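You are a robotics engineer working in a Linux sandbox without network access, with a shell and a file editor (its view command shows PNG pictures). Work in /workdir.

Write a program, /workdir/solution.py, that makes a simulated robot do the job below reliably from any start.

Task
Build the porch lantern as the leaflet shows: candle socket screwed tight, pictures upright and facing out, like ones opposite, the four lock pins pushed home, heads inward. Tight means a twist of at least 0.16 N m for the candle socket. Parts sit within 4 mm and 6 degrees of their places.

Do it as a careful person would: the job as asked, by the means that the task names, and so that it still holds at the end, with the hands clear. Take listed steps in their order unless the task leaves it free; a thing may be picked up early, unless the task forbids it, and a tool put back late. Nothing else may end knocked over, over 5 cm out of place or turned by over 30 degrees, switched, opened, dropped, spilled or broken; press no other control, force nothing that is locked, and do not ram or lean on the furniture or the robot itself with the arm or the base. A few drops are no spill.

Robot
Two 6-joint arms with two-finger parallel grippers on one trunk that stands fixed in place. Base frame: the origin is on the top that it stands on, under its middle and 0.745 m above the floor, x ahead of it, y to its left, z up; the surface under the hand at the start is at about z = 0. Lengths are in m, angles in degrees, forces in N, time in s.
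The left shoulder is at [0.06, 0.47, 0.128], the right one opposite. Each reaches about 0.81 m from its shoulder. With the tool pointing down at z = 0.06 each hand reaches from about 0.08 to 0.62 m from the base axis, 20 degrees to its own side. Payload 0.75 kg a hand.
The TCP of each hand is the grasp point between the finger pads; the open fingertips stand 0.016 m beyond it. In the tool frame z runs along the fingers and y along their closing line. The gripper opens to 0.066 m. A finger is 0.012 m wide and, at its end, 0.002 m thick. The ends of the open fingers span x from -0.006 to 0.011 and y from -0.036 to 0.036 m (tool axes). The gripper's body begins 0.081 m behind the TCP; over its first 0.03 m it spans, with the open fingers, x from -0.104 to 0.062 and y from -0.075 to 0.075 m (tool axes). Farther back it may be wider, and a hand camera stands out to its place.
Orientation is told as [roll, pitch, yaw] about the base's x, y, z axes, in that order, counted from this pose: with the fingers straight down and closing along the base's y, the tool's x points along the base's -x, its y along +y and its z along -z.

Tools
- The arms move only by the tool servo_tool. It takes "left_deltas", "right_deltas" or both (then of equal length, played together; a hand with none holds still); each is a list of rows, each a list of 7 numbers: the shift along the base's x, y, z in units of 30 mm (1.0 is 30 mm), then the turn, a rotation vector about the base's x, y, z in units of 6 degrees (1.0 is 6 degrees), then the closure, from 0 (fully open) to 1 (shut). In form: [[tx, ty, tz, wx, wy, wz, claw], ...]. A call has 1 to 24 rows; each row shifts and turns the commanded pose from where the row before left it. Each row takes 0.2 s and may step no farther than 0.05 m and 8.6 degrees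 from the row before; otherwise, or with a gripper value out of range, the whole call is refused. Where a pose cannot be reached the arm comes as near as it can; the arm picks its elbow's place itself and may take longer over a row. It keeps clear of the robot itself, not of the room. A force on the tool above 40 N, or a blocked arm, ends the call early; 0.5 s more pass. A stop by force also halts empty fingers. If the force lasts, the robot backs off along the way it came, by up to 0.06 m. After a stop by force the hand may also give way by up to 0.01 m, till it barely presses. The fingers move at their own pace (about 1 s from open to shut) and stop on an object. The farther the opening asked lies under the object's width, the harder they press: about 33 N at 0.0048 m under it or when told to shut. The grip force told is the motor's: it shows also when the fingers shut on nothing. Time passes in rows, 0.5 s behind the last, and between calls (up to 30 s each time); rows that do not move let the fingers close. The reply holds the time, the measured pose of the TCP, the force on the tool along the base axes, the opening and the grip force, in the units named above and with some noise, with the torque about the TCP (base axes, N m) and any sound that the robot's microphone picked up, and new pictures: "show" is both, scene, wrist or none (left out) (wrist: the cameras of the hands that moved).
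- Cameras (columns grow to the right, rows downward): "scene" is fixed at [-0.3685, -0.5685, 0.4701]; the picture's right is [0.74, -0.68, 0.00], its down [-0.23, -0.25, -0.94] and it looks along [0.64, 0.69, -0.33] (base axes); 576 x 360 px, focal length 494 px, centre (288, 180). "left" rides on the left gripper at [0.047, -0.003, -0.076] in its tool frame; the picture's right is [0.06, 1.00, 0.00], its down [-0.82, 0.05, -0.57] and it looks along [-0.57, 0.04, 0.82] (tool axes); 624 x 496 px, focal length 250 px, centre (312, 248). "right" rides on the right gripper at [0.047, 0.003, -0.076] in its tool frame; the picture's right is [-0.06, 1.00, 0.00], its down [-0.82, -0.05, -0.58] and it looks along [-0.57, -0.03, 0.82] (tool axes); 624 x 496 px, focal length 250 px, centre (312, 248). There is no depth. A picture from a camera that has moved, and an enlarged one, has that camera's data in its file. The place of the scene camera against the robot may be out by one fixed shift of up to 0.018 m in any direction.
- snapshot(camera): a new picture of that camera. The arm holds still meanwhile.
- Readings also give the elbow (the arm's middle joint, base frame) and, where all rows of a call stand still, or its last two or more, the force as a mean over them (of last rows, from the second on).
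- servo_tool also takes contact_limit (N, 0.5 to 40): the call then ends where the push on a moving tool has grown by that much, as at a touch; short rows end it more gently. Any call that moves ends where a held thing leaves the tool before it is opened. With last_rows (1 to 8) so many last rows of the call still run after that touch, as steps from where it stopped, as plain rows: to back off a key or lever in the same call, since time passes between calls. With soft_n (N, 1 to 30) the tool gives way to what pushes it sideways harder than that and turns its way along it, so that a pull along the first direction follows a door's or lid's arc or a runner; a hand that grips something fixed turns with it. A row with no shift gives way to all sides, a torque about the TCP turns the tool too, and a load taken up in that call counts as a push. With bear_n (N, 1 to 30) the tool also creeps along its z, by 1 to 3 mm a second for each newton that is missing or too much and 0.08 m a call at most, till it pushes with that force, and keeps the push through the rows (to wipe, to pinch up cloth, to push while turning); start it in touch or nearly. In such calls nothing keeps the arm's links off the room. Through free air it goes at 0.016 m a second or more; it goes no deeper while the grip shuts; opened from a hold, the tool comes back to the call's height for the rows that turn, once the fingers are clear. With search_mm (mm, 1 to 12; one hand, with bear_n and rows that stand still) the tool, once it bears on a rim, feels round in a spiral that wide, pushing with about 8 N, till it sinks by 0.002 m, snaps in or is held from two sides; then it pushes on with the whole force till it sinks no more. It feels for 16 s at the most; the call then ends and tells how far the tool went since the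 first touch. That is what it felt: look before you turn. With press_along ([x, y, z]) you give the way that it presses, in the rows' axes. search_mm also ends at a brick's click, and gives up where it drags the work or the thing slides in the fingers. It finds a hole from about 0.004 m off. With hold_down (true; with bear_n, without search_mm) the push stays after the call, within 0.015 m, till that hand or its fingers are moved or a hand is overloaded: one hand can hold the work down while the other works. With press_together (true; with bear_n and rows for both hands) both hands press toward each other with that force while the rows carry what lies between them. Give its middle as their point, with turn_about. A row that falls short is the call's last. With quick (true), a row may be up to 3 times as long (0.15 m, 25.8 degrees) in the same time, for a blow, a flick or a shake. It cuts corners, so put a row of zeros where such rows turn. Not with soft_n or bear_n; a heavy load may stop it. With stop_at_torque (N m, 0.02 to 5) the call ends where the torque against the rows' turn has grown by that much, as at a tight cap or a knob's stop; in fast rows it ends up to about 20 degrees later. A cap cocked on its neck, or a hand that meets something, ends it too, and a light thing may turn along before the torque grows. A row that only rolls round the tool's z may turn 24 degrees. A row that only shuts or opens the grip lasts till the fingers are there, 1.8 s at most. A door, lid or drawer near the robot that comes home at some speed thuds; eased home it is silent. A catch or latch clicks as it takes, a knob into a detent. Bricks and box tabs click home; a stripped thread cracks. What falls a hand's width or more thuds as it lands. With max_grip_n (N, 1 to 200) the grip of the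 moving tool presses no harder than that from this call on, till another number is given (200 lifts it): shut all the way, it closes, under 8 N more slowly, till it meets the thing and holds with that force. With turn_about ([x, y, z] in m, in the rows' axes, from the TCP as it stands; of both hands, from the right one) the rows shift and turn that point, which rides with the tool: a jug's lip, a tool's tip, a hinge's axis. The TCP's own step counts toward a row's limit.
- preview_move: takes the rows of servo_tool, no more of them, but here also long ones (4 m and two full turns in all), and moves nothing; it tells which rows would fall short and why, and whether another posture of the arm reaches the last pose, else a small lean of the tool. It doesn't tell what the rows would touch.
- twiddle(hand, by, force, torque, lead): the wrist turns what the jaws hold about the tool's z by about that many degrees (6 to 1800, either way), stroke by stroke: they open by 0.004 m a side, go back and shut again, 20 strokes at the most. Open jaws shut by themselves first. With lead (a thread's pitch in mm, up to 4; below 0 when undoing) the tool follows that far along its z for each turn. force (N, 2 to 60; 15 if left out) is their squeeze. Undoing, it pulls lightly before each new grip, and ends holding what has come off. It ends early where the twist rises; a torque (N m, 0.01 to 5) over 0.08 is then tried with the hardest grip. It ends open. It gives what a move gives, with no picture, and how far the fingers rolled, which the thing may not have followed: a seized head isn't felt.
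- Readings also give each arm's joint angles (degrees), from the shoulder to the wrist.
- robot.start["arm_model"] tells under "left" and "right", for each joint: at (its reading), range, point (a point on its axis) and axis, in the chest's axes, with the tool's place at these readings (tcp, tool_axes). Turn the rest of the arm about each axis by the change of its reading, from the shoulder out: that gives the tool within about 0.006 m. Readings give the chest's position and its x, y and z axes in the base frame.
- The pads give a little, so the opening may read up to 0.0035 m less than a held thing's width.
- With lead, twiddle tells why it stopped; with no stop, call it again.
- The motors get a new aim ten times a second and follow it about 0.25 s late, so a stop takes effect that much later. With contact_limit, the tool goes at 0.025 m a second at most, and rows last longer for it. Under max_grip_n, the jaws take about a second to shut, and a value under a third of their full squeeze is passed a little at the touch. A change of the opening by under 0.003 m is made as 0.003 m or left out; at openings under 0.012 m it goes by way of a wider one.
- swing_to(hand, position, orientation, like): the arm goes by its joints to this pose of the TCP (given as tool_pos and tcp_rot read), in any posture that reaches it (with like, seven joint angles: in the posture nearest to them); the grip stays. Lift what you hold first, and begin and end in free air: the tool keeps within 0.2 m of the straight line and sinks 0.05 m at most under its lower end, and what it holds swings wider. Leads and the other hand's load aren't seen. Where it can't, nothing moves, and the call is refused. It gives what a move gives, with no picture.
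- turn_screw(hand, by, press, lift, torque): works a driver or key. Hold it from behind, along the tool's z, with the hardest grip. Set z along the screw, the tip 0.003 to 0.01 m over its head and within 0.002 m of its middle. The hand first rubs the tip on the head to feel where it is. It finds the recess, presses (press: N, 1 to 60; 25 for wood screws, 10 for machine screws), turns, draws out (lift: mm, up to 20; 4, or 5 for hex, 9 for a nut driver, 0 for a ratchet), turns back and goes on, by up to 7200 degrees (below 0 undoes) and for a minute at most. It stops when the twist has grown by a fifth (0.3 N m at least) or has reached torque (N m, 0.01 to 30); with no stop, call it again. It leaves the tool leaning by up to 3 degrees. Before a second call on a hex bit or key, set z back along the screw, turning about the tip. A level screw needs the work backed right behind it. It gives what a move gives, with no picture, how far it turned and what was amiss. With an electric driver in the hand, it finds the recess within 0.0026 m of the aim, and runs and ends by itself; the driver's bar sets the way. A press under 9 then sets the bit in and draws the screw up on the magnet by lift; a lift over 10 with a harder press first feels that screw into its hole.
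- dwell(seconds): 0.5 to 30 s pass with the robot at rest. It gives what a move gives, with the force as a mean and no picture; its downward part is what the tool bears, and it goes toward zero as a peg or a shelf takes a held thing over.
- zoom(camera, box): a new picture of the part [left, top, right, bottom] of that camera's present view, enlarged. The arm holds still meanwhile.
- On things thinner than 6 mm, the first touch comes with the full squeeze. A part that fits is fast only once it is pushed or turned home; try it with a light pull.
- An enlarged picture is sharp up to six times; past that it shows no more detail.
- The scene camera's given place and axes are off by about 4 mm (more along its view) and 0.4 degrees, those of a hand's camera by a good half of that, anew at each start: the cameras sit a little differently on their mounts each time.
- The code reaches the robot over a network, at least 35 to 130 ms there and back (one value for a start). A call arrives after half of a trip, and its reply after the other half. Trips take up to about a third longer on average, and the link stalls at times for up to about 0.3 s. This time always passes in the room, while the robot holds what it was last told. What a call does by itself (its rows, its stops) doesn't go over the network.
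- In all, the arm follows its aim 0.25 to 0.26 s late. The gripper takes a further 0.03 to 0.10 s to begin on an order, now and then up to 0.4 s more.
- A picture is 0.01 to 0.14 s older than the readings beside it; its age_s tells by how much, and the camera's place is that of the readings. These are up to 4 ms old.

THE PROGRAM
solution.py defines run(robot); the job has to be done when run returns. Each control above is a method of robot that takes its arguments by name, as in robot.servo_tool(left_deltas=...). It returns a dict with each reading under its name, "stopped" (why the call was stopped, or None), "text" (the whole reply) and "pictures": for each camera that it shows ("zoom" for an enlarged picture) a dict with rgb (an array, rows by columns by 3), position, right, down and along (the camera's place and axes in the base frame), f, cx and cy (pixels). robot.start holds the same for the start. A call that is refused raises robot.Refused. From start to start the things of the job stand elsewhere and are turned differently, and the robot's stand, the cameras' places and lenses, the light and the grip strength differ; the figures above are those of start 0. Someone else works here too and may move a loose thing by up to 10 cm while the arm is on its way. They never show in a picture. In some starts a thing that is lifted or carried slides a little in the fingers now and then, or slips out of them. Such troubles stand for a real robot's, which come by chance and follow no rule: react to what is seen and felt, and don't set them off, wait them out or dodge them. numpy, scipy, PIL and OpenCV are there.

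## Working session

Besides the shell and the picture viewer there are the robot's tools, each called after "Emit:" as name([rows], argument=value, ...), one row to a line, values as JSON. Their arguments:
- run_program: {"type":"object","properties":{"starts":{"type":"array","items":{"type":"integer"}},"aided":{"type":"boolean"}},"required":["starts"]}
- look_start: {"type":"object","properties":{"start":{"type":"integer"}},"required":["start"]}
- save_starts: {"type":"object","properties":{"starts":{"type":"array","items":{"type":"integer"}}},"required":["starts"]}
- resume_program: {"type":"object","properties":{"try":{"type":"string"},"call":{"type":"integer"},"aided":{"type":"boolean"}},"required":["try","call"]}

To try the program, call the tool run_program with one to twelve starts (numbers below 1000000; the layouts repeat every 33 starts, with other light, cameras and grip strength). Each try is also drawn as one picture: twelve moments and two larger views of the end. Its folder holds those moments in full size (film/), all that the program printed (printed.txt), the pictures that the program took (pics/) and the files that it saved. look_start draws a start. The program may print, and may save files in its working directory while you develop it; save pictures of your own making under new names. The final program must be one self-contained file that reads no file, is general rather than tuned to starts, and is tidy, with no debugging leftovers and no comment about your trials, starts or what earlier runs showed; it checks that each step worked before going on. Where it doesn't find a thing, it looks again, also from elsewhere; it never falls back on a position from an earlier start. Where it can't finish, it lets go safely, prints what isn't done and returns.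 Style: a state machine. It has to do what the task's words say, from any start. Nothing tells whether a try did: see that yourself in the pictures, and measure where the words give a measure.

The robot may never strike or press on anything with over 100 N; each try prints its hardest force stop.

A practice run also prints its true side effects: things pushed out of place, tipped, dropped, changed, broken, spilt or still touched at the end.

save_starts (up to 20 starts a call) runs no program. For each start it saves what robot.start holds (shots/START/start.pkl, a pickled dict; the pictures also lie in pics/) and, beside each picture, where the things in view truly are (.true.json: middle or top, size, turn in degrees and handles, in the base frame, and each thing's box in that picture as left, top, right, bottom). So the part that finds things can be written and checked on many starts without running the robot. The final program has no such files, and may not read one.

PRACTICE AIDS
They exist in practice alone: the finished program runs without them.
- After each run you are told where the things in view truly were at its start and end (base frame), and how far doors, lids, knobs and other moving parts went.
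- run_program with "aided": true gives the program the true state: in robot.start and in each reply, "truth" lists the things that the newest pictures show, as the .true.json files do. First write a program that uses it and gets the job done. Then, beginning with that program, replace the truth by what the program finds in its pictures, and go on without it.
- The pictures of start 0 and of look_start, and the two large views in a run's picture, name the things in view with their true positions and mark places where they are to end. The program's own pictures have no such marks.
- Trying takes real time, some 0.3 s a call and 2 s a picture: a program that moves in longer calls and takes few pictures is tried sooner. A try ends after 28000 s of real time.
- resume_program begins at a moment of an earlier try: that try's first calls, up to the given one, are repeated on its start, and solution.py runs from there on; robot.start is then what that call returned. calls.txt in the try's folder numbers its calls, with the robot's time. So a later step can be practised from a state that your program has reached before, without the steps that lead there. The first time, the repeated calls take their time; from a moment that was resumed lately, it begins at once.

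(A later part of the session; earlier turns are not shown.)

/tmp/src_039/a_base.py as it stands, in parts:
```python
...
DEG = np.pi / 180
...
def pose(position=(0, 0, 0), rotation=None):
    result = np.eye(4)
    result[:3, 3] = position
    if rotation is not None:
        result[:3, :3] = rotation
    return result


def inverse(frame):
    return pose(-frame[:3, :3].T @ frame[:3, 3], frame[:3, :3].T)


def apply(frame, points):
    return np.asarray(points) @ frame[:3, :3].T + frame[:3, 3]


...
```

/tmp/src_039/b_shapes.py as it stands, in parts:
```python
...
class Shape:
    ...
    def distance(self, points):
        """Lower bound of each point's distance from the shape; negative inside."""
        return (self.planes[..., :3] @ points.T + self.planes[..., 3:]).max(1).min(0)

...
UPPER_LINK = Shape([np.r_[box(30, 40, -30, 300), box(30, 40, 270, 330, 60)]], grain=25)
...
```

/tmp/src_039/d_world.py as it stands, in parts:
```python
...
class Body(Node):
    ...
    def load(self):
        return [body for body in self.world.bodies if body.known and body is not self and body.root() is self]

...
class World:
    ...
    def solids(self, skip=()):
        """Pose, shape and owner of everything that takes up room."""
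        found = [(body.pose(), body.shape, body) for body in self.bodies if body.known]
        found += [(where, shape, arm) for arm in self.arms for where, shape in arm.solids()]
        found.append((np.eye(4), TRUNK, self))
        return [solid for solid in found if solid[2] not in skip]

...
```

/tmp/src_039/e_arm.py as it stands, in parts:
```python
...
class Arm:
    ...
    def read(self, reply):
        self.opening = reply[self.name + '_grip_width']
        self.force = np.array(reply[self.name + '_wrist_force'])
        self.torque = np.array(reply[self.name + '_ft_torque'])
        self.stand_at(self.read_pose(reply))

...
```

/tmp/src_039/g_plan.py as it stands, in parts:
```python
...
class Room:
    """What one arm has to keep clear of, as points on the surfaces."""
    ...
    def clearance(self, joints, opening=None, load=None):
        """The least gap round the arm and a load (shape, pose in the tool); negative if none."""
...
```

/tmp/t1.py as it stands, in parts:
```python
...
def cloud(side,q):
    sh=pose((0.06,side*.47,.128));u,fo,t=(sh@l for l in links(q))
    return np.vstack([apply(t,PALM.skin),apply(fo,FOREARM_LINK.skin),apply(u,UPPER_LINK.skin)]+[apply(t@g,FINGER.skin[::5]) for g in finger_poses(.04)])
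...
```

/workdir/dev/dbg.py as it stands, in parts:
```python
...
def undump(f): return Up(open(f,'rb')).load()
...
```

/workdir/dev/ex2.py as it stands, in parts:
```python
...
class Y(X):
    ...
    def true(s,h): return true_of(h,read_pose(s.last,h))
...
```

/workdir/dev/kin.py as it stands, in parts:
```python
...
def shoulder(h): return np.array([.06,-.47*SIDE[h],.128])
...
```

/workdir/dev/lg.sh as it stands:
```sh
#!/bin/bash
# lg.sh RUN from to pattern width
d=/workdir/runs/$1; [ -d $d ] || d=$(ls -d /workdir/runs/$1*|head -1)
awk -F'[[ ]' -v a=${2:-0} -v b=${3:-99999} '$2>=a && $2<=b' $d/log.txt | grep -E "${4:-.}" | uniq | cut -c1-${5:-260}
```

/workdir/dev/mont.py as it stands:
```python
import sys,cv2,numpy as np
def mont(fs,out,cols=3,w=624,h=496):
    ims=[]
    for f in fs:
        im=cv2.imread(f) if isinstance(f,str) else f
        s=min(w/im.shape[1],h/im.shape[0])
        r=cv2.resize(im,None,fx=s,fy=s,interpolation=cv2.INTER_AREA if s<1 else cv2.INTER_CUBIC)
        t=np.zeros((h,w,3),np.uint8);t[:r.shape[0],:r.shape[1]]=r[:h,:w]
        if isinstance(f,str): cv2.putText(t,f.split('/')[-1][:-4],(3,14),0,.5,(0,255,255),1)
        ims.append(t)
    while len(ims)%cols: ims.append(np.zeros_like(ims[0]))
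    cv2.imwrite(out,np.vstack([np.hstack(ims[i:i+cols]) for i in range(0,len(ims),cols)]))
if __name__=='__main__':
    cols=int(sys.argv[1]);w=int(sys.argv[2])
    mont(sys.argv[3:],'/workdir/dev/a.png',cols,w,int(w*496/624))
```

```bash
cd /workdir && cat dev/load.py; ls runs/039_start356/*recover* runs/039_start357/*recover*; cat > /tmp/a1.py <<'EOF'
exec(open('/workdir/dev/load.py').read())
import glob
for f in sorted(glob.glob('/workdir/runs/039_start356/s01*recover*')+glob.glob('/workdir/runs/039_start357/s01*recover*')):
    job,n,p=undump(f);a=job.left
    so=a.solids();r=Room(a)
    ped=r.cloud[r.pedestal]
    up=np.c_[apply(so[4][0],UPPER_LINK.skin),np.zeros(len(UPPER_LINK.skin))]
    print(f[-32:],(a.joints/DEG).round(),(a.pose()[:3,3]*1e3).round(),'clear',round(r.clearance(a.joints)*1e3),'ped',[round(1e3*Room.distance(*s,ped)) for s in so[:4]],'upper',[round(1e3*Room.distance(*s,up)) for s in so[:3]], 'sh in tool',(apply(inverse(a.pose()),a.shoulder.local[:3,3])*1e3).round())
EOF
python /tmp/a1.py; grep -h "would meet" runs/03[5-9]*/log.txt | cut -c1-200 | wc -l;  grep -c "would meet" runs/03[5-9]*/log.txt | grep -v ":0"
```

```text
import sys,os
os.chdir('/workdir')
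import glob
exec(''.join(open(f).read() for f in sorted(glob.glob('/workdir/src/*.py')))+open('/workdir/dev/dbg.py').read(),globals())
runs/039_start356/s0125_recover.pkl
runs/039_start356/s0130_recover.pkl
runs/039_start356/s1417_recover.pkl
runs/039_start356/s1530_recover.pkl
runs/039_start356/s1632_recover.pkl
runs/039_start356/s1642_recover.pkl
runs/039_start356/s1651_recover.pkl
runs/039_start356/s1660_recover.pkl
runs/039_start356/s1669_recover.pkl
runs/039_start356/s1678_recover.pkl
runs/039_start356/s1688_recover.pkl
runs/039_start357/s0106_recover.pkl
runs/039_start357/s0121_recover.pkl
runs/039_start357/s0134_recover.pkl
runs/039_start357/s0139_recover.pkl
s/039_start356/s0125_recover.pkl [ -58.  -15.  139.   15.   86. -149.] [188. 381. 102.] clear 25 ped [30, 35, 37, 35] upper [58, 35, 58] sh in tool [-77. 133.  19.]
s/039_start356/s0130_recover.pkl [-49. -15. 140.  -4.  85. -55.] [149. 368.  86.] clear 22 ped [22, 35, 35, 35] upper [51, 35, 62] sh in tool [ 77. 111.  28.]
s/039_start357/s0106_recover.pkl [-25. -43. 109.  -0.  80.   0.] [261. 373. 347.] clear 25 ped [35, 35, 35, 35] upper [35, 35, 35] sh in tool [306.  24.  60.]
s/039_start357/s0121_recover.pkl [-25. -43. 109.  -0.  80.   0.] [259. 374. 348.] clear 25 ped [35, 35, 35, 35] upper [35, 35, 35] sh in tool [305.  24.  61.]
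s/039_start357/s0134_recover.pkl [-33. -15. 142. -22.  85. 130.] [118. 335. 101.] clear 20 ped [35, 30, 25, 35] upper [35, 54, 35] sh in tool [   6. -148.    6.]
s/039_start357/s0139_recover.pkl [-28. -15. 142.  -8.  84.  56.] [145. 387.  87.] clear 18 ped [36, 18, 29, 35] upper [35, 36, 39] sh in tool [100. -72.  21.]
12
runs/036_start64/log.txt:8
runs/039_start356/log.txt:2
runs/039_start357/log.txt:2
```

```bash
cd /workdir && dev/lg.sh 039_start356 1395 1645 "^\S+ \S+ \S+ (==|FAILED|PLAN|MOVE|SEATED| adv| grip|base|o[0-9])" 300 | cut -c1-300
```

```text
[1398 p238 2196s] o238 left z3.2 pin3 148 0.76 s0.7 0.3
[1401 p239 2199s] o239 left z2.5 pin3 143 0.78 s0.6 0.2
[1401 p239 2199s] == grasp real 4113 cpu 348
[1409 p239 2208s]  adv l left 0.1 (lat|left|F) 0.8|23.6|5 1.2|19.8|5 0.5|15.9|5 0.5|12.7|5 0.9|9.8|4 1.0|6.6|5 0.6|2.9|6 0.0|0.1|4 rot [-0.   0.1  0.1] w 27.7
[1410 p239 2209s]  grip l 0.0 -> 0.0 18.9 shift [ 0.3  0.3 -1.1]
[1411 p239 2211s]  grip l 28.0 -> 28.1 0.1 shift [ 0.2  0.8 -1. ]
[1417 p239 2217s]  adv l left -1.0 (lat|left|F) 3.6|24.7|5 3.6|20.7|5 0.5|14.9|7 0.2|10.0|8 1.0|4.3|8 0.6|-1.0|8 rot [-0.3  0.1  0.1] w 28.1
[1417 p239 2217s] FAILED grasp the fingers did not close on the pin
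[1417 p239 2217s] == recover real 4126 cpu 348
[1419 p239 2219s] == choose real 4127 cpu 348
[1419 p239 2219s] PLAN 2.5 pin0 left grip54 lean16 [-7. -0. 25.] -> [315.  36. 186.] short17 4s
[1419 p239 2219s] == approach real 4138 cpu 352
[1419 p239 2219s] MOVE pin0 left grip54 lean16 [-7. -0. 25.] -> [315.  36. 186.] short17
[1420 p239 2225s]  grip l 28.0 -> 28.1 0.0 shift [0.1 0.1 0.2]
[1424 p240 2235s] o240 left z2.5 pin0 148 0.75 s0.4 0.2
[1424 p240 2235s] == grasp real 4153 cpu 353
[1432 p240 2244s]  adv l left -0.8 (lat|left|F) 2.6|22.2|4 0.8|17.7|3 1.2|15.7|4 1.0|12.2|3 0.6|9.0|5 0.1|5.4|5 0.6|2.0|4 0.5|-0.8|4 rot [ 0.  -0.1 -0.1] w 28.1
[1433 p240 2246s]  grip l 0.0 -> 12.9 24.1 shift [-1.1 -0.1 -0.7]
[1434 p241 2246s] o241 left z2.0 pin0 63 0.83 s0.8 1.0
[1440 p241 2252s]  adv l left -0.3 (lat|left|F) 1.4|16.0|0 3.7|15.8|4 2.4|12.9|4 1.6|11.8|8 0.7|6.6|7 2.1|-0.3|7 rot [-0.3 -0.1 -0. ] w 12.9
[1441 p242 2252s] o242 left z2.0 pin0 62 0.67 s0.4 0.5
[1441 p242 2252s] == carry real 4172 cpu 354
[1445 p242 2264s] == align real 4186 cpu 355
[1446 p243 2264s] o243 left z2.0 Gbase 287 0.51 s1.8 0.6|post3 63 0.77 s1.2 0.6|pin0 62 0.85 s0.4 0.4|frame 189 0.69 s2.3 0.6|panelholder 13 0.95 s1.0 0.7
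[1447 p244 2264s] o244 left z2.0 Gbase 285 0.58 s1.6 0.3|Gbase 286 0.64 s0.9 0.2|Gbase 285 0.65 s0.6 1.0 JUMP|post3 86 0.82 s0.2 0.0|pin0 62 0.76 s0.4 0.1|frame 189 0.62 s0.8 0.2|panelholder 12 0.94 s0.6 0.2
[1448 p245 2264s] o245 scene z6.0 Gbase 475 0.79 s2.8 0.9|pin0 12 0.71 s3.8 2.8|frame 228 0.94 s3.5 1.0|post0 19 0.85 s0.8 0.1|post1 42 0.80 s1.0 0.3|post2 51 0.79 s0.9 0.2|panel2 71 0.68 s1.8 0.4|pin2 30 0.82 s1.8 0.3
[1449 p246 2264s] o246 scene z6.0 Gbase 512 0.80 s0.8 0.1|pin0 12 0.66 s1.3 0.4|frame 205 0.94 s1.2 0.1|post0 19 0.77 s0.8 0.1|post1 51 0.79 s0.2 0.0|post2 28 0.91 s0.5 0.1|panel2 139 0.76 s2.0 0.3|panel3 11 0.81 s0.4 0.1|pin2 30 0.80 s0.9 0.1
[1454 p247 2282s] o247 right z4.1 Gbase 513 0.78 s1.2 0.6|post3 95 0.90 s0.8 0.4|pin0 30 0.76 s2.1 1.0|frame 333 0.86 s1.1 0.1|panel3 27 0.40 s0.4 BAD 0.1|pin2 18 0.71 s1.0 0.3
[1455 p248 2282s] o248 right z3.6 Gbase 734 0.65 s1.0 0.3|post3 111 0.86 s1.1 0.2|pin0 26 0.75 s0.5 0.1|frame 390 0.83 s1.0 0.0|post2 18 0.64 s1.3 0.4|panel3 139 0.43 s2.0 BAD 0.4|pin2 16 0.73 s1.1 0.2
[1455 p248 2282s] == insert real 4228 cpu 364
[1464 p248 2294s]  adv l left 0.0 (lat|left|F) 0.4|10.1|3 0.4|9.3|-1 0.3|9.3|2 0.5|7.5|1 0.3|5.8|5 1.6|4.6|-2 0.9|4.4|3 0.6|2.5|2 0.8|0.0|6 rot [-0.2 -0.2  0.1] w 12.9
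[1465 p249 2294s] o249 left z2.0 Gbase 273 0.67 s1.4 0.3|post3 56 0.76 s1.2 0.3|pin0 63 0.66 s0.9 0.1|frame 192 0.83 s1.5 0.3|panelholder 18 0.80 s0.2 0.1
[1466 p250 2294s] o250 left z2.0 Gbase 286 0.63 s1.2 0.2|post3 78 0.76 s1.2 0.2|pin0 29 0.42 s0.4 BAD 0.0|pin0 24 0.65 s0.7 0.6|pin0 38 0.75 s0.6 1.0 JUMP|frame 198 0.74 s1.3 0.2|panelholder 19 0.81 s0.4 0.1
[1467 p251 2294s] o251 right z4.1 Gbase 531 0.76 s0.7 0.1|post3 99 0.88 s0.8 0.2|frame 342 0.84 s0.8 0.1|panel3 43 0.35 s0.5 BAD 0.1|pin2 16 0.72 s0.6 0.1
[1468 p252 2294s] o252 right z3.5 Gbase 769 0.63 s0.8 0.2|post3 124 0.82 s0.6 0.1|frame 383 0.83 s0.7 0.1|post0 20 0.37 s0.9 BAD 0.2|panel3 178 0.52 s2.1 0.4|pin2 14 0.69 s0.7 0.1
[1482 p252 2314s]  adv l left 0.4 (lat|left|F) 0.8|15.8|4 0.8|15.8|5 0.9|15.9|11 0.9|14.9|5 0.8|14.2|10 0.7|13.1|9 0.5|10.8|11 0.7|9.4|12 0.7|8.5|9 0.4|7.5|11 0.4|5.8|11 0.8|4.4|2 0.5|0.9|11 0.7|0.4|11 rot [ 0.4 -0.   0.1] w 12.9
[1482 p252 2314s] == press real 4304 cpu 369
[1483 p252 2315s]  adv l left 1.0 (lat|left|F) 0.4|1.0|13 rot [ 0.3 -0.   0.1] w 12.9
[1483 p252 2315s] == release real 4306 cpu 369
[1485 p252 2318s]  grip l 22.0 -> 21.8 0.1 shift [ 0.  -0.   0.1]
[1492 p252 2325s]  adv l left 0.3 (lat|left|F) 2.3|23.6|5 0.4|15.1|5 0.4|10.7|5 0.8|4.1|4 1.4|3.5|1 1.1|3.1|5 0.9|0.3|6 rot [0.4 0.5 0. ] w 21.8
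[1492 p252 2325s] == verify real 4318 cpu 369
[1493 p253 2325s] o253 left z2.4 Gbase 394 0.68 s0.7 0.4|pin0 93 0.83 s0.5 1.4|frame 186 0.93 s0.3 0.3|panelholder 69 0.65 s0.4 0.2|post3 68 0.85 s1.4 0.3
[1493 p253 2325s] SEATED pin0 [-20.   -0.   -0.   -0.8  -0.3   0.4] dd 0.37 fast False base [366.2  98.4] 92.6
[1493 p253 2325s] == choose real 4321 cpu 371
[1493 p253 2325s] == approach real 4323 cpu 372
[1493 p253 2325s] MOVE pin0 left grip lean16 [ 9. -0. 26.] -> [315.  36. 186.] short0
[1497 p253 2340s]  grip l 59.8 -> 60.1 0.0 shift [-0.   0.1  0.5]
[1500 p254 2342s] o254 left z3.2 Gbase 438 0.76 s0.9 0.3|pin0 98 0.89 s0.8 0.2|frame 224 0.86 s0.8 0.2|panelholder 250 0.79 s0.9 0.3|post3 60 0.92 s1.3 0.3
[1503 p255 2346s] o255 left z2.5 Gbase 421 0.79 s0.9 0.2|pin0 99 0.85 s0.5 0.1|frame 218 0.91 s0.4 0.1|panelholder 145 0.74 s0.6 0.2|post3 61 0.89 s1.4 0.3
[1503 p255 2346s] == pinch real 4350 cpu 375
[1512 p255 2356s]  adv l left -0.5 (lat|left|F) 0.3|25.5|5 0.4|23.1|4 0.3|18.9|5 0.5|16.6|6 0.4|12.5|5 0.2|9.8|4 0.7|4.5|4 0.4|2.1|5 0.7|-0.5|2 rot [ 0.2 -0.2 -0.4] w 60.1
[1513 p255 2358s]  grip l 47.8 -> 48.0 0.0 shift [ 0.5 -1.2 -0.5]
[1515 p255 2368s]  grip l 0.0 -> 25.0 24.0 shift [-3.3 -0.2  0.4]
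[1516 p255 2369s]  grip l 39.0 -> 39.0 0.0 shift [ 2.2  0.6 -0.2]
[1523 p255 2376s]  adv l left -0.7 (lat|left|F) 2.2|24.8|2 2.6|19.6|5 1.6|15.3|4 0.9|12.0|6 0.8|6.5|5 1.4|5.3|7 0.8|-0.7|5 rot [0.3 0.3 0.3] w 39.0
[1523 p255 2376s] == verify real 4404 cpu 375
[1524 p256 2376s] o256 left z2.4 Gbase 358 0.61 s1.7 0.6|pin0 86 0.75 s0.7 0.4|frame 149 0.95 s1.6 0.5|panelholder 76 0.69 s0.5 0.3|post3 37 0.74 s1.9 0.4
[1524 p256 2376s] SEATED pin0 [-0.4 -0.1  0.1 -0.3 -0.9 -0.3] dd 0.23 fast True base [366.   98.4] 92.7
[1524 p256 2376s] == choose real 4407 cpu 376
[1524 p256 2376s] PLAN 2.1 pin3 left grip4 lean16 [-8.  0. 21.] -> [417. 161. 186.] short12 3s
[1524 p256 2376s] == approach real 4412 cpu 379
[1524 p256 2376s] MOVE pin3 left grip4 lean16 [-8.  0. 21.] -> [417. 161. 186.] short12
[1525 p256 2382s]  grip l 26.0 -> 26.1 0.0 shift [0.7 0.2 2.6]
[1529 p257 2390s] o257 left z3.3 pin3 122 0.00 s0.0 BAD 0.0
[1530 p258 2390s] o258 left z1.7 pin3 63 0.00 s0.0 BAD 0.0
[1530 p258 2390s] FAILED approach the pin is not where it was
[1530 p258 2390s] == recover real 4427 cpu 380
[1532 p258 2393s] == choose real 4429 cpu 381
[1532 p258 2393s] == seek real 4429 cpu 381
[1532 p258 2393s] == choose real 4430 cpu 381
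[1532 p258 2393s] == survey real 4430 cpu 381
[1535 p258 2402s]  grip l 66.0 -> 65.9 0.1 shift [ 0.1 -0.2  0.3]
[1536 p259 2402s] o259 left z1.0 pin1 30 0.77 s0.3 0.1
[1537 p260 2402s] base [366  98  21] 93; frame [366  98 196] -87; socket [366  98  49] 93; candle [367  98  86] 3; postholder [413 324  15] 4; panelholder [ 412 -131   13] -76; leaflet [616 111 132] -1; post0 [429  41 109] 93; post1 [303 156 109] -87; post2 [423 161 109] -178; post3 [309  36 109] 3;
[1537 p260 2402s] == choose real 4445 cpu 382
[1537 p260 2402s] == study_finds real 4445 cpu 382
[1540 p261 2406s] o261 left z6.0 pin3 153 0.68 s0.7 0.4
[1540 p261 2406s] == choose real 4452 cpu 383
[1540 p261 2406s] PLAN inf None 3s
[1540 p261 2406s] PLAN 2.9 pin1 left grip63 lean-32 [-7.  7. 23.] -> [417. 161. 186.] short17 3s
[1540 p261 2406s] == approach real 4464 cpu 392
[1540 p261 2406s] MOVE pin1 left grip63 lean-32 [-7.  7. 23.] -> [417. 161. 186.] short17
[1541 p261 2418s]  grip l 28.0 -> 28.1 0.1 shift [ 1.5 -0.  -2. ]
[1545 p262 2426s] o262 left z3.3 pin1 138 0.89 s1.2 0.6
[1548 p263 2429s] o263 left z2.5 pin1 101 0.92 s0.8 0.2
[1548 p263 2429s] == grasp real 4488 cpu 393
[1556 p263 2437s]  adv l left -0.0 (lat|left|F) 0.8|22.3|6 0.1|18.8|5 0.8|15.7|5 0.1|11.8|5 0.4|8.9|5 0.7|4.9|5 0.4|1.4|5 0.2|-0.0|5 rot [-0.3  0.3 -0.1] w 28.1
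[1557 p263 2439s]  grip l 0.0 -> 12.9 24.3 shift [-0.5  0.2 -0.2]
[1558 p264 2439s] o264 left z2.1 pin1 23 0.84 s0.6 0.8
[1562 p264 2443s]  adv l left 0.9 (lat|left|F) 2.1|14.2|6 3.1|10.2|8 1.8|5.5|8 0.4|0.9|8 rot [ 0.5 -0.1  0.1] w 12.9
[1563 p265 2443s] o265 left z2.1 pin1 23 0.88 s0.1 0.2
[1563 p265 2443s] == carry real 4509 cpu 394
[1566 p265 2455s] == align real 4528 cpu 395
[1567 p266 2455s] o266 left z2.1 Gbase 365 0.66 s2.1 0.4|pin1 23 0.91 s0.2 0.1|frame 168 0.92 s1.1 0.5|post0 11 0.83 s1.1 0.5|post3 30 0.77 s0.4 0.2|postholder 24 0.73 s0.8 0.4|candle 14 0.69 s1.9 0.3|socket 33 0.81 s1.1 0.3
[1568 p267 2455s] o267 left z2.2 Gbase 273 0.68 s0.9 0.1|pin1 23 0.90 s0.0 0.0|frame 138 0.78 s1.0 0.2|post0 26 0.63 s0.3 0.1|postholder 21 0.85 s1.0 0.2|candle 14 0.83 s0.8 0.1|socket 32 0.78 s0.5 0.1
[1569 p268 2455s] o268 scene z6.0 Gbase 532 0.83 s1.5 0.3|post2 52 0.95 s0.1 0.0|pin1 21 0.85 s1.2 1.0|frame 145 0.92 s2.6 0.5|post1 80 0.80 s0.2 0.0|panel2 240 0.86 s1.7 0.3
[1570 p269 2455s] o269 scene z6.0 Gbase 540 0.85 s1.1 0.2|post2 55 0.93 s0.7 0.1|pin1 21 0.88 s0.5 0.1|frame 145 0.92 s1.8 0.2|post1 82 0.81 s0.2 0.0|panel2 244 0.87 s1.5 0.2
[1574 p270 2468s] o270 right z3.2 Gbase 375 0.69 s1.6 0.8|Gbase 375 0.76 s1.0 1.1 JUMP|post2 89 0.83 s0.5 0.2|pin1 81 0.72 s0.4 0.2|frame 238 0.83 s1.2 0.3
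[1575 p271 2468s] o271 right z3.4 Gbase 328 0.75 s0.8 0.1|post2 87 0.81 s1.1 0.2|pin1 88 0.71 s0.5 0.1|frame 204 0.81 s0.6 0.1
[1575 p271 2468s] == insert real 4561 cpu 401
[1577 p271 2472s]  adv l left -0.6 (lat|left|F) 0.9|0.8|4 1.5|-0.6|8 rot [-0.4  0.7 -0.3] w 12.9
[1578 p272 2472s] o272 left z2.1 Gbase 364 0.73 s1.7 0.4|pin1 16 0.85 s0.0 0.0|frame 159 0.88 s0.6 0.2|post0 25 0.80 s0.4 0.1|post3 45 0.88 s0.4 0.1|postholder 25 0.74 s0.8 0.2|candle 12 0.71 s0.8 0.1|socket 34 0.79 s2.2 0.4
[1592 p272 2488s]  adv l left 0.1 (lat|left|F) 1.6|14.4|-6 1.3|14.5|-1 1.0|14.5|4 0.9|13.8|8 0.9|12.3|9 0.9|10.9|9 1.1|9.2|9 1.1|8.1|11 1.1|7.2|10 1.1|5.8|10 1.8|4.0|10 1.3|3.0|10 1.3|1.7|11 1.6|0.1|11 rot [-0.2 -0.  -0.2] w 12.9
[1592 p272 2488s] == press real 4615 cpu 403
[1593 p272 2490s]  adv l left -0.4 (lat|left|F) 1.8|-0.4|12 rot [-0.1  0.1 -0.3] w 12.9
[1593 p272 2490s] == release real 4618 cpu 403
[1595 p272 2492s]  grip l 22.0 -> 21.8 0.1 shift [ 0. -0.  0.]
[1601 p272 2498s]  adv l left -0.8 (lat|left|F) 2.8|23.8|3 2.1|20.4|4 2.9|17.4|5 0.7|10.8|5 0.7|4.8|6 1.6|-0.8|5 rot [ 0.  -0.1  0.1] w 21.8
[1601 p272 2498s] == verify real 4631 cpu 403
[1602 p273 2498s] o273 left z2.6 Gbase 514 0.67 s2.2 0.8|base 37 0.87 s0.5 0.6|pin1 57 0.89 s1.2 2.2|frame 197 0.89 s1.6 0.8|post0 24 0.76 s0.4 0.2|post2 13 0.48 s0.7 BAD 0.1|post3 12 0.85 s0.6 0.2|candle 34 0.86 s1.1 0.2|socket 45 0.90 s1.5 0.2
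[1602 p273 2498s] SEATED pin1 [-19.6  -0.4   0.    1.2  -1.6   2. ] dd 0.35 fast False base [366.4  98.8] 92.7
[1602 p273 2498s] == choose real 4636 cpu 405
[1602 p273 2498s] == approach real 4639 cpu 406
[1602 p273 2498s] MOVE pin1 left grip lean16 [ 9.  0. 26.] -> [417. 162. 186.] short0
[1606 p273 2511s]  grip l 59.4 -> 58.9 0.0 shift [0.6 0.8 0.3]
[1610 p274 2520s] o274 left z3.2 Gbase 1000 0.80 s0.9 0.2|pin1 98 0.88 s0.8 0.1|frame 317 0.95 s1.0 0.3|post0 23 1.00 s0.2 0.1|post2 118 0.89 s1.2 0.1|post3 17 0.81 s0.3 0.1|panel2 242 0.87 s0.6 0.1
[1613 p275 2524s] o275 left z2.5 Gbase 915 0.83 s0.8 0.1|pin1 99 0.85 s0.3 0.0|frame 310 0.92 s0.8 0.3|post0 13 0.99 s0.1 0.0|post2 117 0.92 s0.8 0.0|panel2 275 0.89 s0.6 0.1
[1613 p275 2524s] == pinch real 4669 cpu 409
[1620 p275 2532s]  adv l left 0.1 (lat|left|F) 0.5|22.3|4 0.6|18.1|5 0.3|14.4|5 0.3|11.6|4 0.4|7.3|5 1.1|4.2|4 0.2|0.1|5 rot [-0.1 -0.  -0.3] w 58.9
[1621 p275 2533s]  grip l 47.4 -> 47.2 0.4 shift [ 0.2 -0.5 -0.1]
[1623 p275 2543s]  grip l 0.0 -> 25.0 23.2 shift [ 0.8  0.4 -0.1]
[1624 p275 2544s]  grip l 39.0 -> 39.0 0.1 shift [-0.2 -0.3 -0.1]
[1631 p275 2551s]  adv l left -0.5 (lat|left|F) 0.9|24.2|2 0.6|18.4|5 0.8|13.2|5 0.4|8.8|6 1.5|4.3|2 1.5|3.4|6 0.4|-0.5|1 rot [0.2 0.5 0.4] w 39.0
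[1631 p275 2551s] == verify real 4710 cpu 409
[1632 p276 2551s] o276 left z2.4 Gbase 635 0.61 s3.2 1.0|Gbase 635 0.62 s1.8 1.1|Gbase 635 0.62 s1.6 1.1 JUMP|pin1 70 0.82 s0.9 0.5|frame 220 0.91 s0.9 0.2|panelholder 13 0.99 s0.3 0.2|post2 95 0.78 s1.7 0.2|panel2 165 0.87 s1.2 0.2
[1632 p276 2551s] SEATED pin1 [-0.3 -0.2  0.2  0.9 -0.2  0.5] dd 0.25 fast True base [365.8  98.9] 93.1
[1632 p276 2551s] == choose real 4713 cpu 411
[1632 p276 2551s] PLAN inf None 3s
[1632 p276 2551s] FAILED choose no grip brings the pin to its place
[1632 p276 2551s] == recover real 4719 cpu 417
[1634 p276 2561s] == choose real 4725 cpu 417
[1634 p276 2561s] == seek real 4725 cpu 417
[1634 p276 2561s] == choose real 4725 cpu 417
[1634 p276 2561s] == survey real 4725 cpu 417
[1635 p276 2562s]  grip l 66.0 -> 65.9 0.0 shift [ 0.1 -0.  -0.1]
[1638 p277 2567s] o277 left z1.0 Gbase 37 0.71 s1.0 0.9|base 22 0.71 s1.2 1.2
[1639 p278 2567s] base [366  99  21] 93; frame [366  99 196] -87; socket [366  99  49] 93; candle [367  99  86] 3; postholder [413 324  15] 4; panelholder [ 412 -131   13] -76; leaflet [616 111 132] -1; post0 [429  42 109] 93; post1 [303 156 109] -87; post2 [423 162 109] -177; post3 [309  36 109] 3;
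[1639 p278 2567s] == choose real 4736 cpu 418
[1639 p278 2567s] == study_finds real 4736 cpu 418
[1642 p279 2575s] o279 left z5.4 pin3 151 0.66 s1.1 0.8
[1642 p279 2575s] == choose real 4745 cpu 419
[1642 p279 2575s] PLAN inf None 3s
[1642 p279 2575s] FAILED choose no grip brings the pin to its place
[1642 p279 2575s] == recover real 4753 cpu 426
[1644 p279 2584s] == choose real 4759 cpu 426
[1644 p279 2584s] == seek real 4759 cpu 426
[1644 p279 2584s] == choose real 4759 cpu 426
[1644 p279 2584s] == survey real 4759 cpu 426
```

```bash
cd /workdir && python dev/mont.py 2 900 runs/039_start356/o259.jpg runs/039_start356/o277.jpg runs/039_start356/o280.jpg runs/039_start356/pics/000_scene.png 2>&1 | tail -n 1; ls runs/039_start356/pics | head -3; python - <<'EOF'
import json,glob,numpy as np,collections
T=collections.defaultdict(list)
for f in glob.glob('/workdir/shots/*/pics/*.true.json'):
    d=json.load(open(f)); d=d if isinstance(d,list) else d.get('things',d)
    for t in d:
        p=t.get('middle') or t.get('top')
        if p: T[t['name']].append(p+t.get('size',[0,0,0])[:3])
for k,v in T.items():
    v=np.array(v);print(k,len(v),v[:,:3].min(0),v[:,:3].max(0),v[0,3:])
EOF
```

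```text
000_left.json
000_left.png
000_right.json
```

View /workdir/dev/a.png

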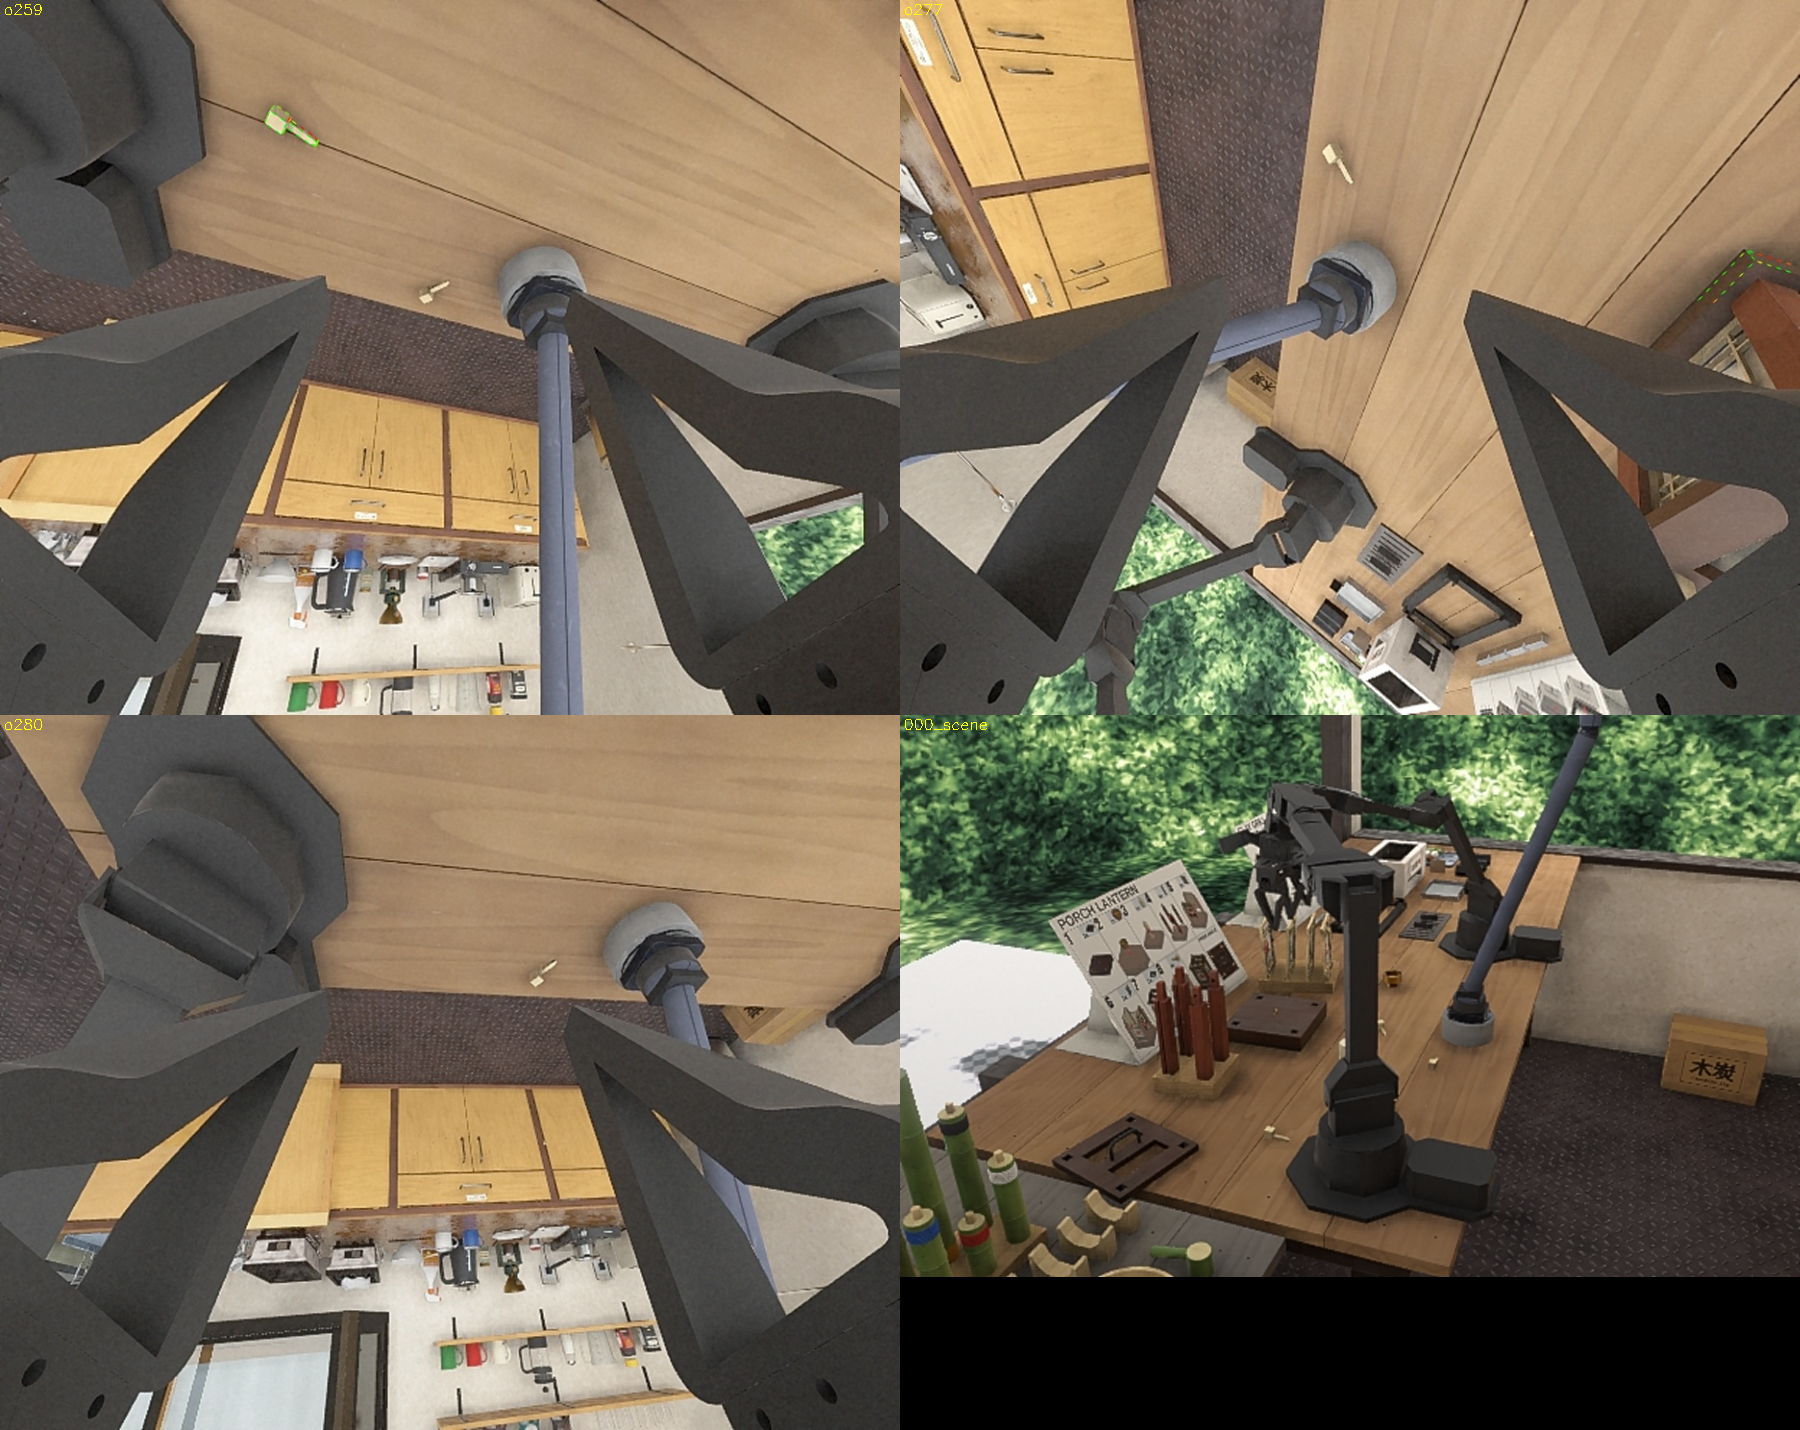

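```bash
cd /workdir && for s in 338 341 353 362; do echo "--- $s"; grep "FAILED\|SEATED pin" runs/039_start$s/log.txt | cut -c1-130; done; grep -B3 "would meet" runs/036_start64/log.txt | grep "==\|would" | cut -c1-150 | head -8
```

```text
--- 338
[114 p48 221s] FAILED study_finds what seemed to be the pin is none
[567 p115 957s] FAILED insert the post did not go in
[843 p161 1367s] FAILED press the panel does not run in its grooves
[1260 p244 2021s] FAILED approach the panel does not stand as planned
[1486 p285 2334s] SEATED pin1 [-18.   -0.    0.   -0.7  -0.3   0.3] dd 0.38 fast False base [325.8  82.7] -3.2
[1514 p288 2372s] SEATED pin1 [-6.4 -0.3  0.1  0.6 -0.3  0.2] dd 0.25 fast False base [326.6  81.9] -3.6
[1514 p288 2372s] FAILED verify the pin stands 6 mm out
[1544 p291 2411s] SEATED pin1 [-0.7  0.9  1.3 -0.8 -0.9 -1.1] dd 0.29 fast True base [326.7  81.9] -3.5
[1612 p305 2514s] SEATED pin0 [-11.6   0.2   0.1  -0.1  -0.2   0.3] dd 0.72 fast False base [325.8  82.6] -3.4
[1639 p308 2575s] SEATED pin0 [ 0.1  0.2 -0.  -0.9 -0.5  0.1] dd 0.24 fast True base [325.4  83. ] -3.3
[1699 p318 2658s] SEATED pin2 [-18.6   0.1  -0.    0.9   0.1  -0.1] dd 0.34 fast False base [326.   82.9] -3.3
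[1722 p321 2700s] SEATED pin2 [-0.6 -0.3  0.   0.6 -1.3 -1.8] dd 0.22 fast True base [325.7  82.6] -3.3
[1792 p334 2796s] FAILED verify the pin is not in its seat
[1803 p336 2823s] FAILED approach the pin is not where it was
[1879 p350 2946s] SEATED pin3 [-17.6   0.3  -0.2   0.7   0.5  -0.2] dd 0.35 fast False base [325.3  82.7] -3.3
[1906 p353 3000s] SEATED pin3 [-0.6 -0.4 -0.   1.5 -1.3 -1.5] dd 0.23 fast True base [325.3  82.5] -3.4
--- 341
[1203 p213 1761s] SEATED pin1 [-17.3   0.1   0.   -0.3  -0.6   0.9] dd 0.76 fast False base [366.2  84.3] 17.2
[1223 p215 1790s] SEATED pin1 [-9.9 -0.2  0.3  0.7  0.   0.7] dd 0.25 fast False base [366.5  84.4] 17.1
[1223 p215 1790s] FAILED verify the pin stands 10 mm out
[1252 p218 1822s] SEATED pin1 [-2.2 -0.3  0.1  0.9 -0.2 -1.1] dd 0.25 fast True base [366.3  84.6] 17.2
[1329 p233 1914s] SEATED pin2 [-16.5  -0.4  -0.2   1.3  -0.3   0.8] dd 0.35 fast False base [366.   85.1] 17.2
[1359 p236 1958s] SEATED pin2 [-0.3 -0.   0.1 -1.2 -1.1 -0.5] dd 0.24 fast True base [365.4  83.9] 17.4
[1414 p247 2025s] SEATED pin0 [-11.6  -0.2   0.2   0.7  -0.6   0.3] dd 0.37 fast False base [365.8  84.8] 17.1
[1439 p250 2071s] SEATED pin0 [-0.7 -0.4  0.   1.2 -1.8 -0.3] dd 0.22 fast True base [365.9  84.7] 17.2
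[1515 p267 2199s] SEATED pin3 [-19.6   0.1   0.1   0.6  -1.1  -1.2] dd 0.31 fast False base [365.7  85.2] 17.0
[1541 p270 2244s] SEATED pin3 [-0.4 -0.2  0.   0.1 -1.1 -0.8] dd 0.26 fast True base [365.7  85.1] 17.0
--- 353
[1328 p231 2054s] SEATED pin2 [-12.   -0.3   0.1   0.7  -0.1   0.8] dd 0.77 fast False base [355.5 130.1] 13.3
[1353 p234 2089s] SEATED pin2 [-5.3 -0.4  0.   0.5 -0.6  0.8] dd 0.26 fast False base [355.4 130. ] 13.3
[1353 p234 2089s] FAILED verify the pin stands 5 mm out
[1382 p237 2128s] SEATED pin2 [-0.3 -0.1  0.1 -0.6 -1.  -0.4] dd 0.23 fast True base [355.4 129.9] 13.3
[1437 p246 2214s] SEATED pin3 [-11.5   0.3   0.2  -0.3  -1.   -0.6] dd 0.43 fast False base [355.9 129.4] 13.2
[1452 p248 2245s] SEATED pin3 [-0.3 -0.4 -0.   0.5 -1.3 -1. ] dd 0.23 fast True base [356.  129.4] 13.2
[1511 p261 2326s] SEATED pin0 [-20.8  -0.2   0.2   1.8   0.1   1.9] dd 0.38 fast False base [356.4 129.2] 13.1
[1534 p264 2370s] SEATED pin0 [-0.2 -0.2  0.1  0.8 -1.1 -0. ] dd 0.25 fast True base [356.7 128.8] 14.5
[1591 p275 2450s] SEATED pin1 [-16.9   0.5   0.2  -1.4  -0.3   0.4] dd 0.32 fast False base [355.8 129.6] 13.4
[1619 p278 2491s] SEATED pin1 [-0.3 -0.2  0.1  0.6 -0.7 -0.2] dd 0.23 fast True base [355.9 129.3] 13.3
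--- 362
[186 p80 374s] FAILED survey the panel was not found
[238 p97 487s] FAILED study_finds what seemed to be the pin is none
[1103 p235 1780s] FAILED insert the panel did not go in
[1525 p309 2344s] FAILED verify the pin is not in its seat
[1639 p326 2498s] SEATED pin3 [-15.8   0.2   0.3  -2.   -0.   -0. ] dd 0.37 fast False base [453.8  95.1] 45.2
[1665 p328 2537s] SEATED pin3 [-0.5  0.1  0.2  0.4 -1.3 -0.5] dd 0.22 fast True base [453.9  95.2] 45.1
[1721 p338 2609s] SEATED pin2 [-17.1   0.2   0.   -0.2  -1.4  -0.1] dd 0.81 fast False base [453.6  95.1] 45.4
[1752 p342 2641s] SEATED pin2 [ 0.5  0.4  0.   0.3 -0.1 -0.2] dd 0.26 fast True base [453.7  95.3] 45.2
[1807 p351 2709s] SEATED pin0 [-12.5  -0.    0.3   1.1  -0.1  -0.2] dd 0.48 fast False base [453.8  94.9] 45.0
[1825 p353 2740s] SEATED pin0 [-0.8 -0.3 -0.1  0.7 -1.  -0.8] dd 0.24 fast True base [453.8  95.1] 45.0
[1887 p366 2834s] SEATED pin1 [-13.7  -0.5   0.    1.3  -1.4   2.5] dd 0.90 fast False base [453.7  95.8] 45.3
[1907 p368 2876s] SEATED pin1 [-0.4  0.   0.1  0.4 -1.1  1.4] dd 0.22 fast True base [453.7  95.7] 45.2
[1533 p258 2279s] == grasp real 4571 cpu 359
[1536 p258 2282s] ["left hand out of reach, approached as far as the arm can: row 1 (row 1: the arm would meet the robot's body; short by 0.004 m and 
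[1552 p260 2301s] == grasp real 4610 cpu 364
[1555 p260 2304s] ["left hand out of reach, approached as far as the arm can: row 1 (row 1: the arm would meet the robot's body; short by 0.004 m and 
[1571 p262 2324s] == grasp real 4653 cpu 371
[1574 p262 2328s] ["left hand out of reach, approached as far as the arm can: row 1 (row 1: the arm would meet the robot's body; short by 0.004 m and 
[1590 p264 2346s] == grasp real 4692 cpu 376
[1594 p264 2351s] ["left hand out of reach, approached as far as the arm can: row 1 (row 1: the arm would meet the robot's body; short by 0.004 m and 
```

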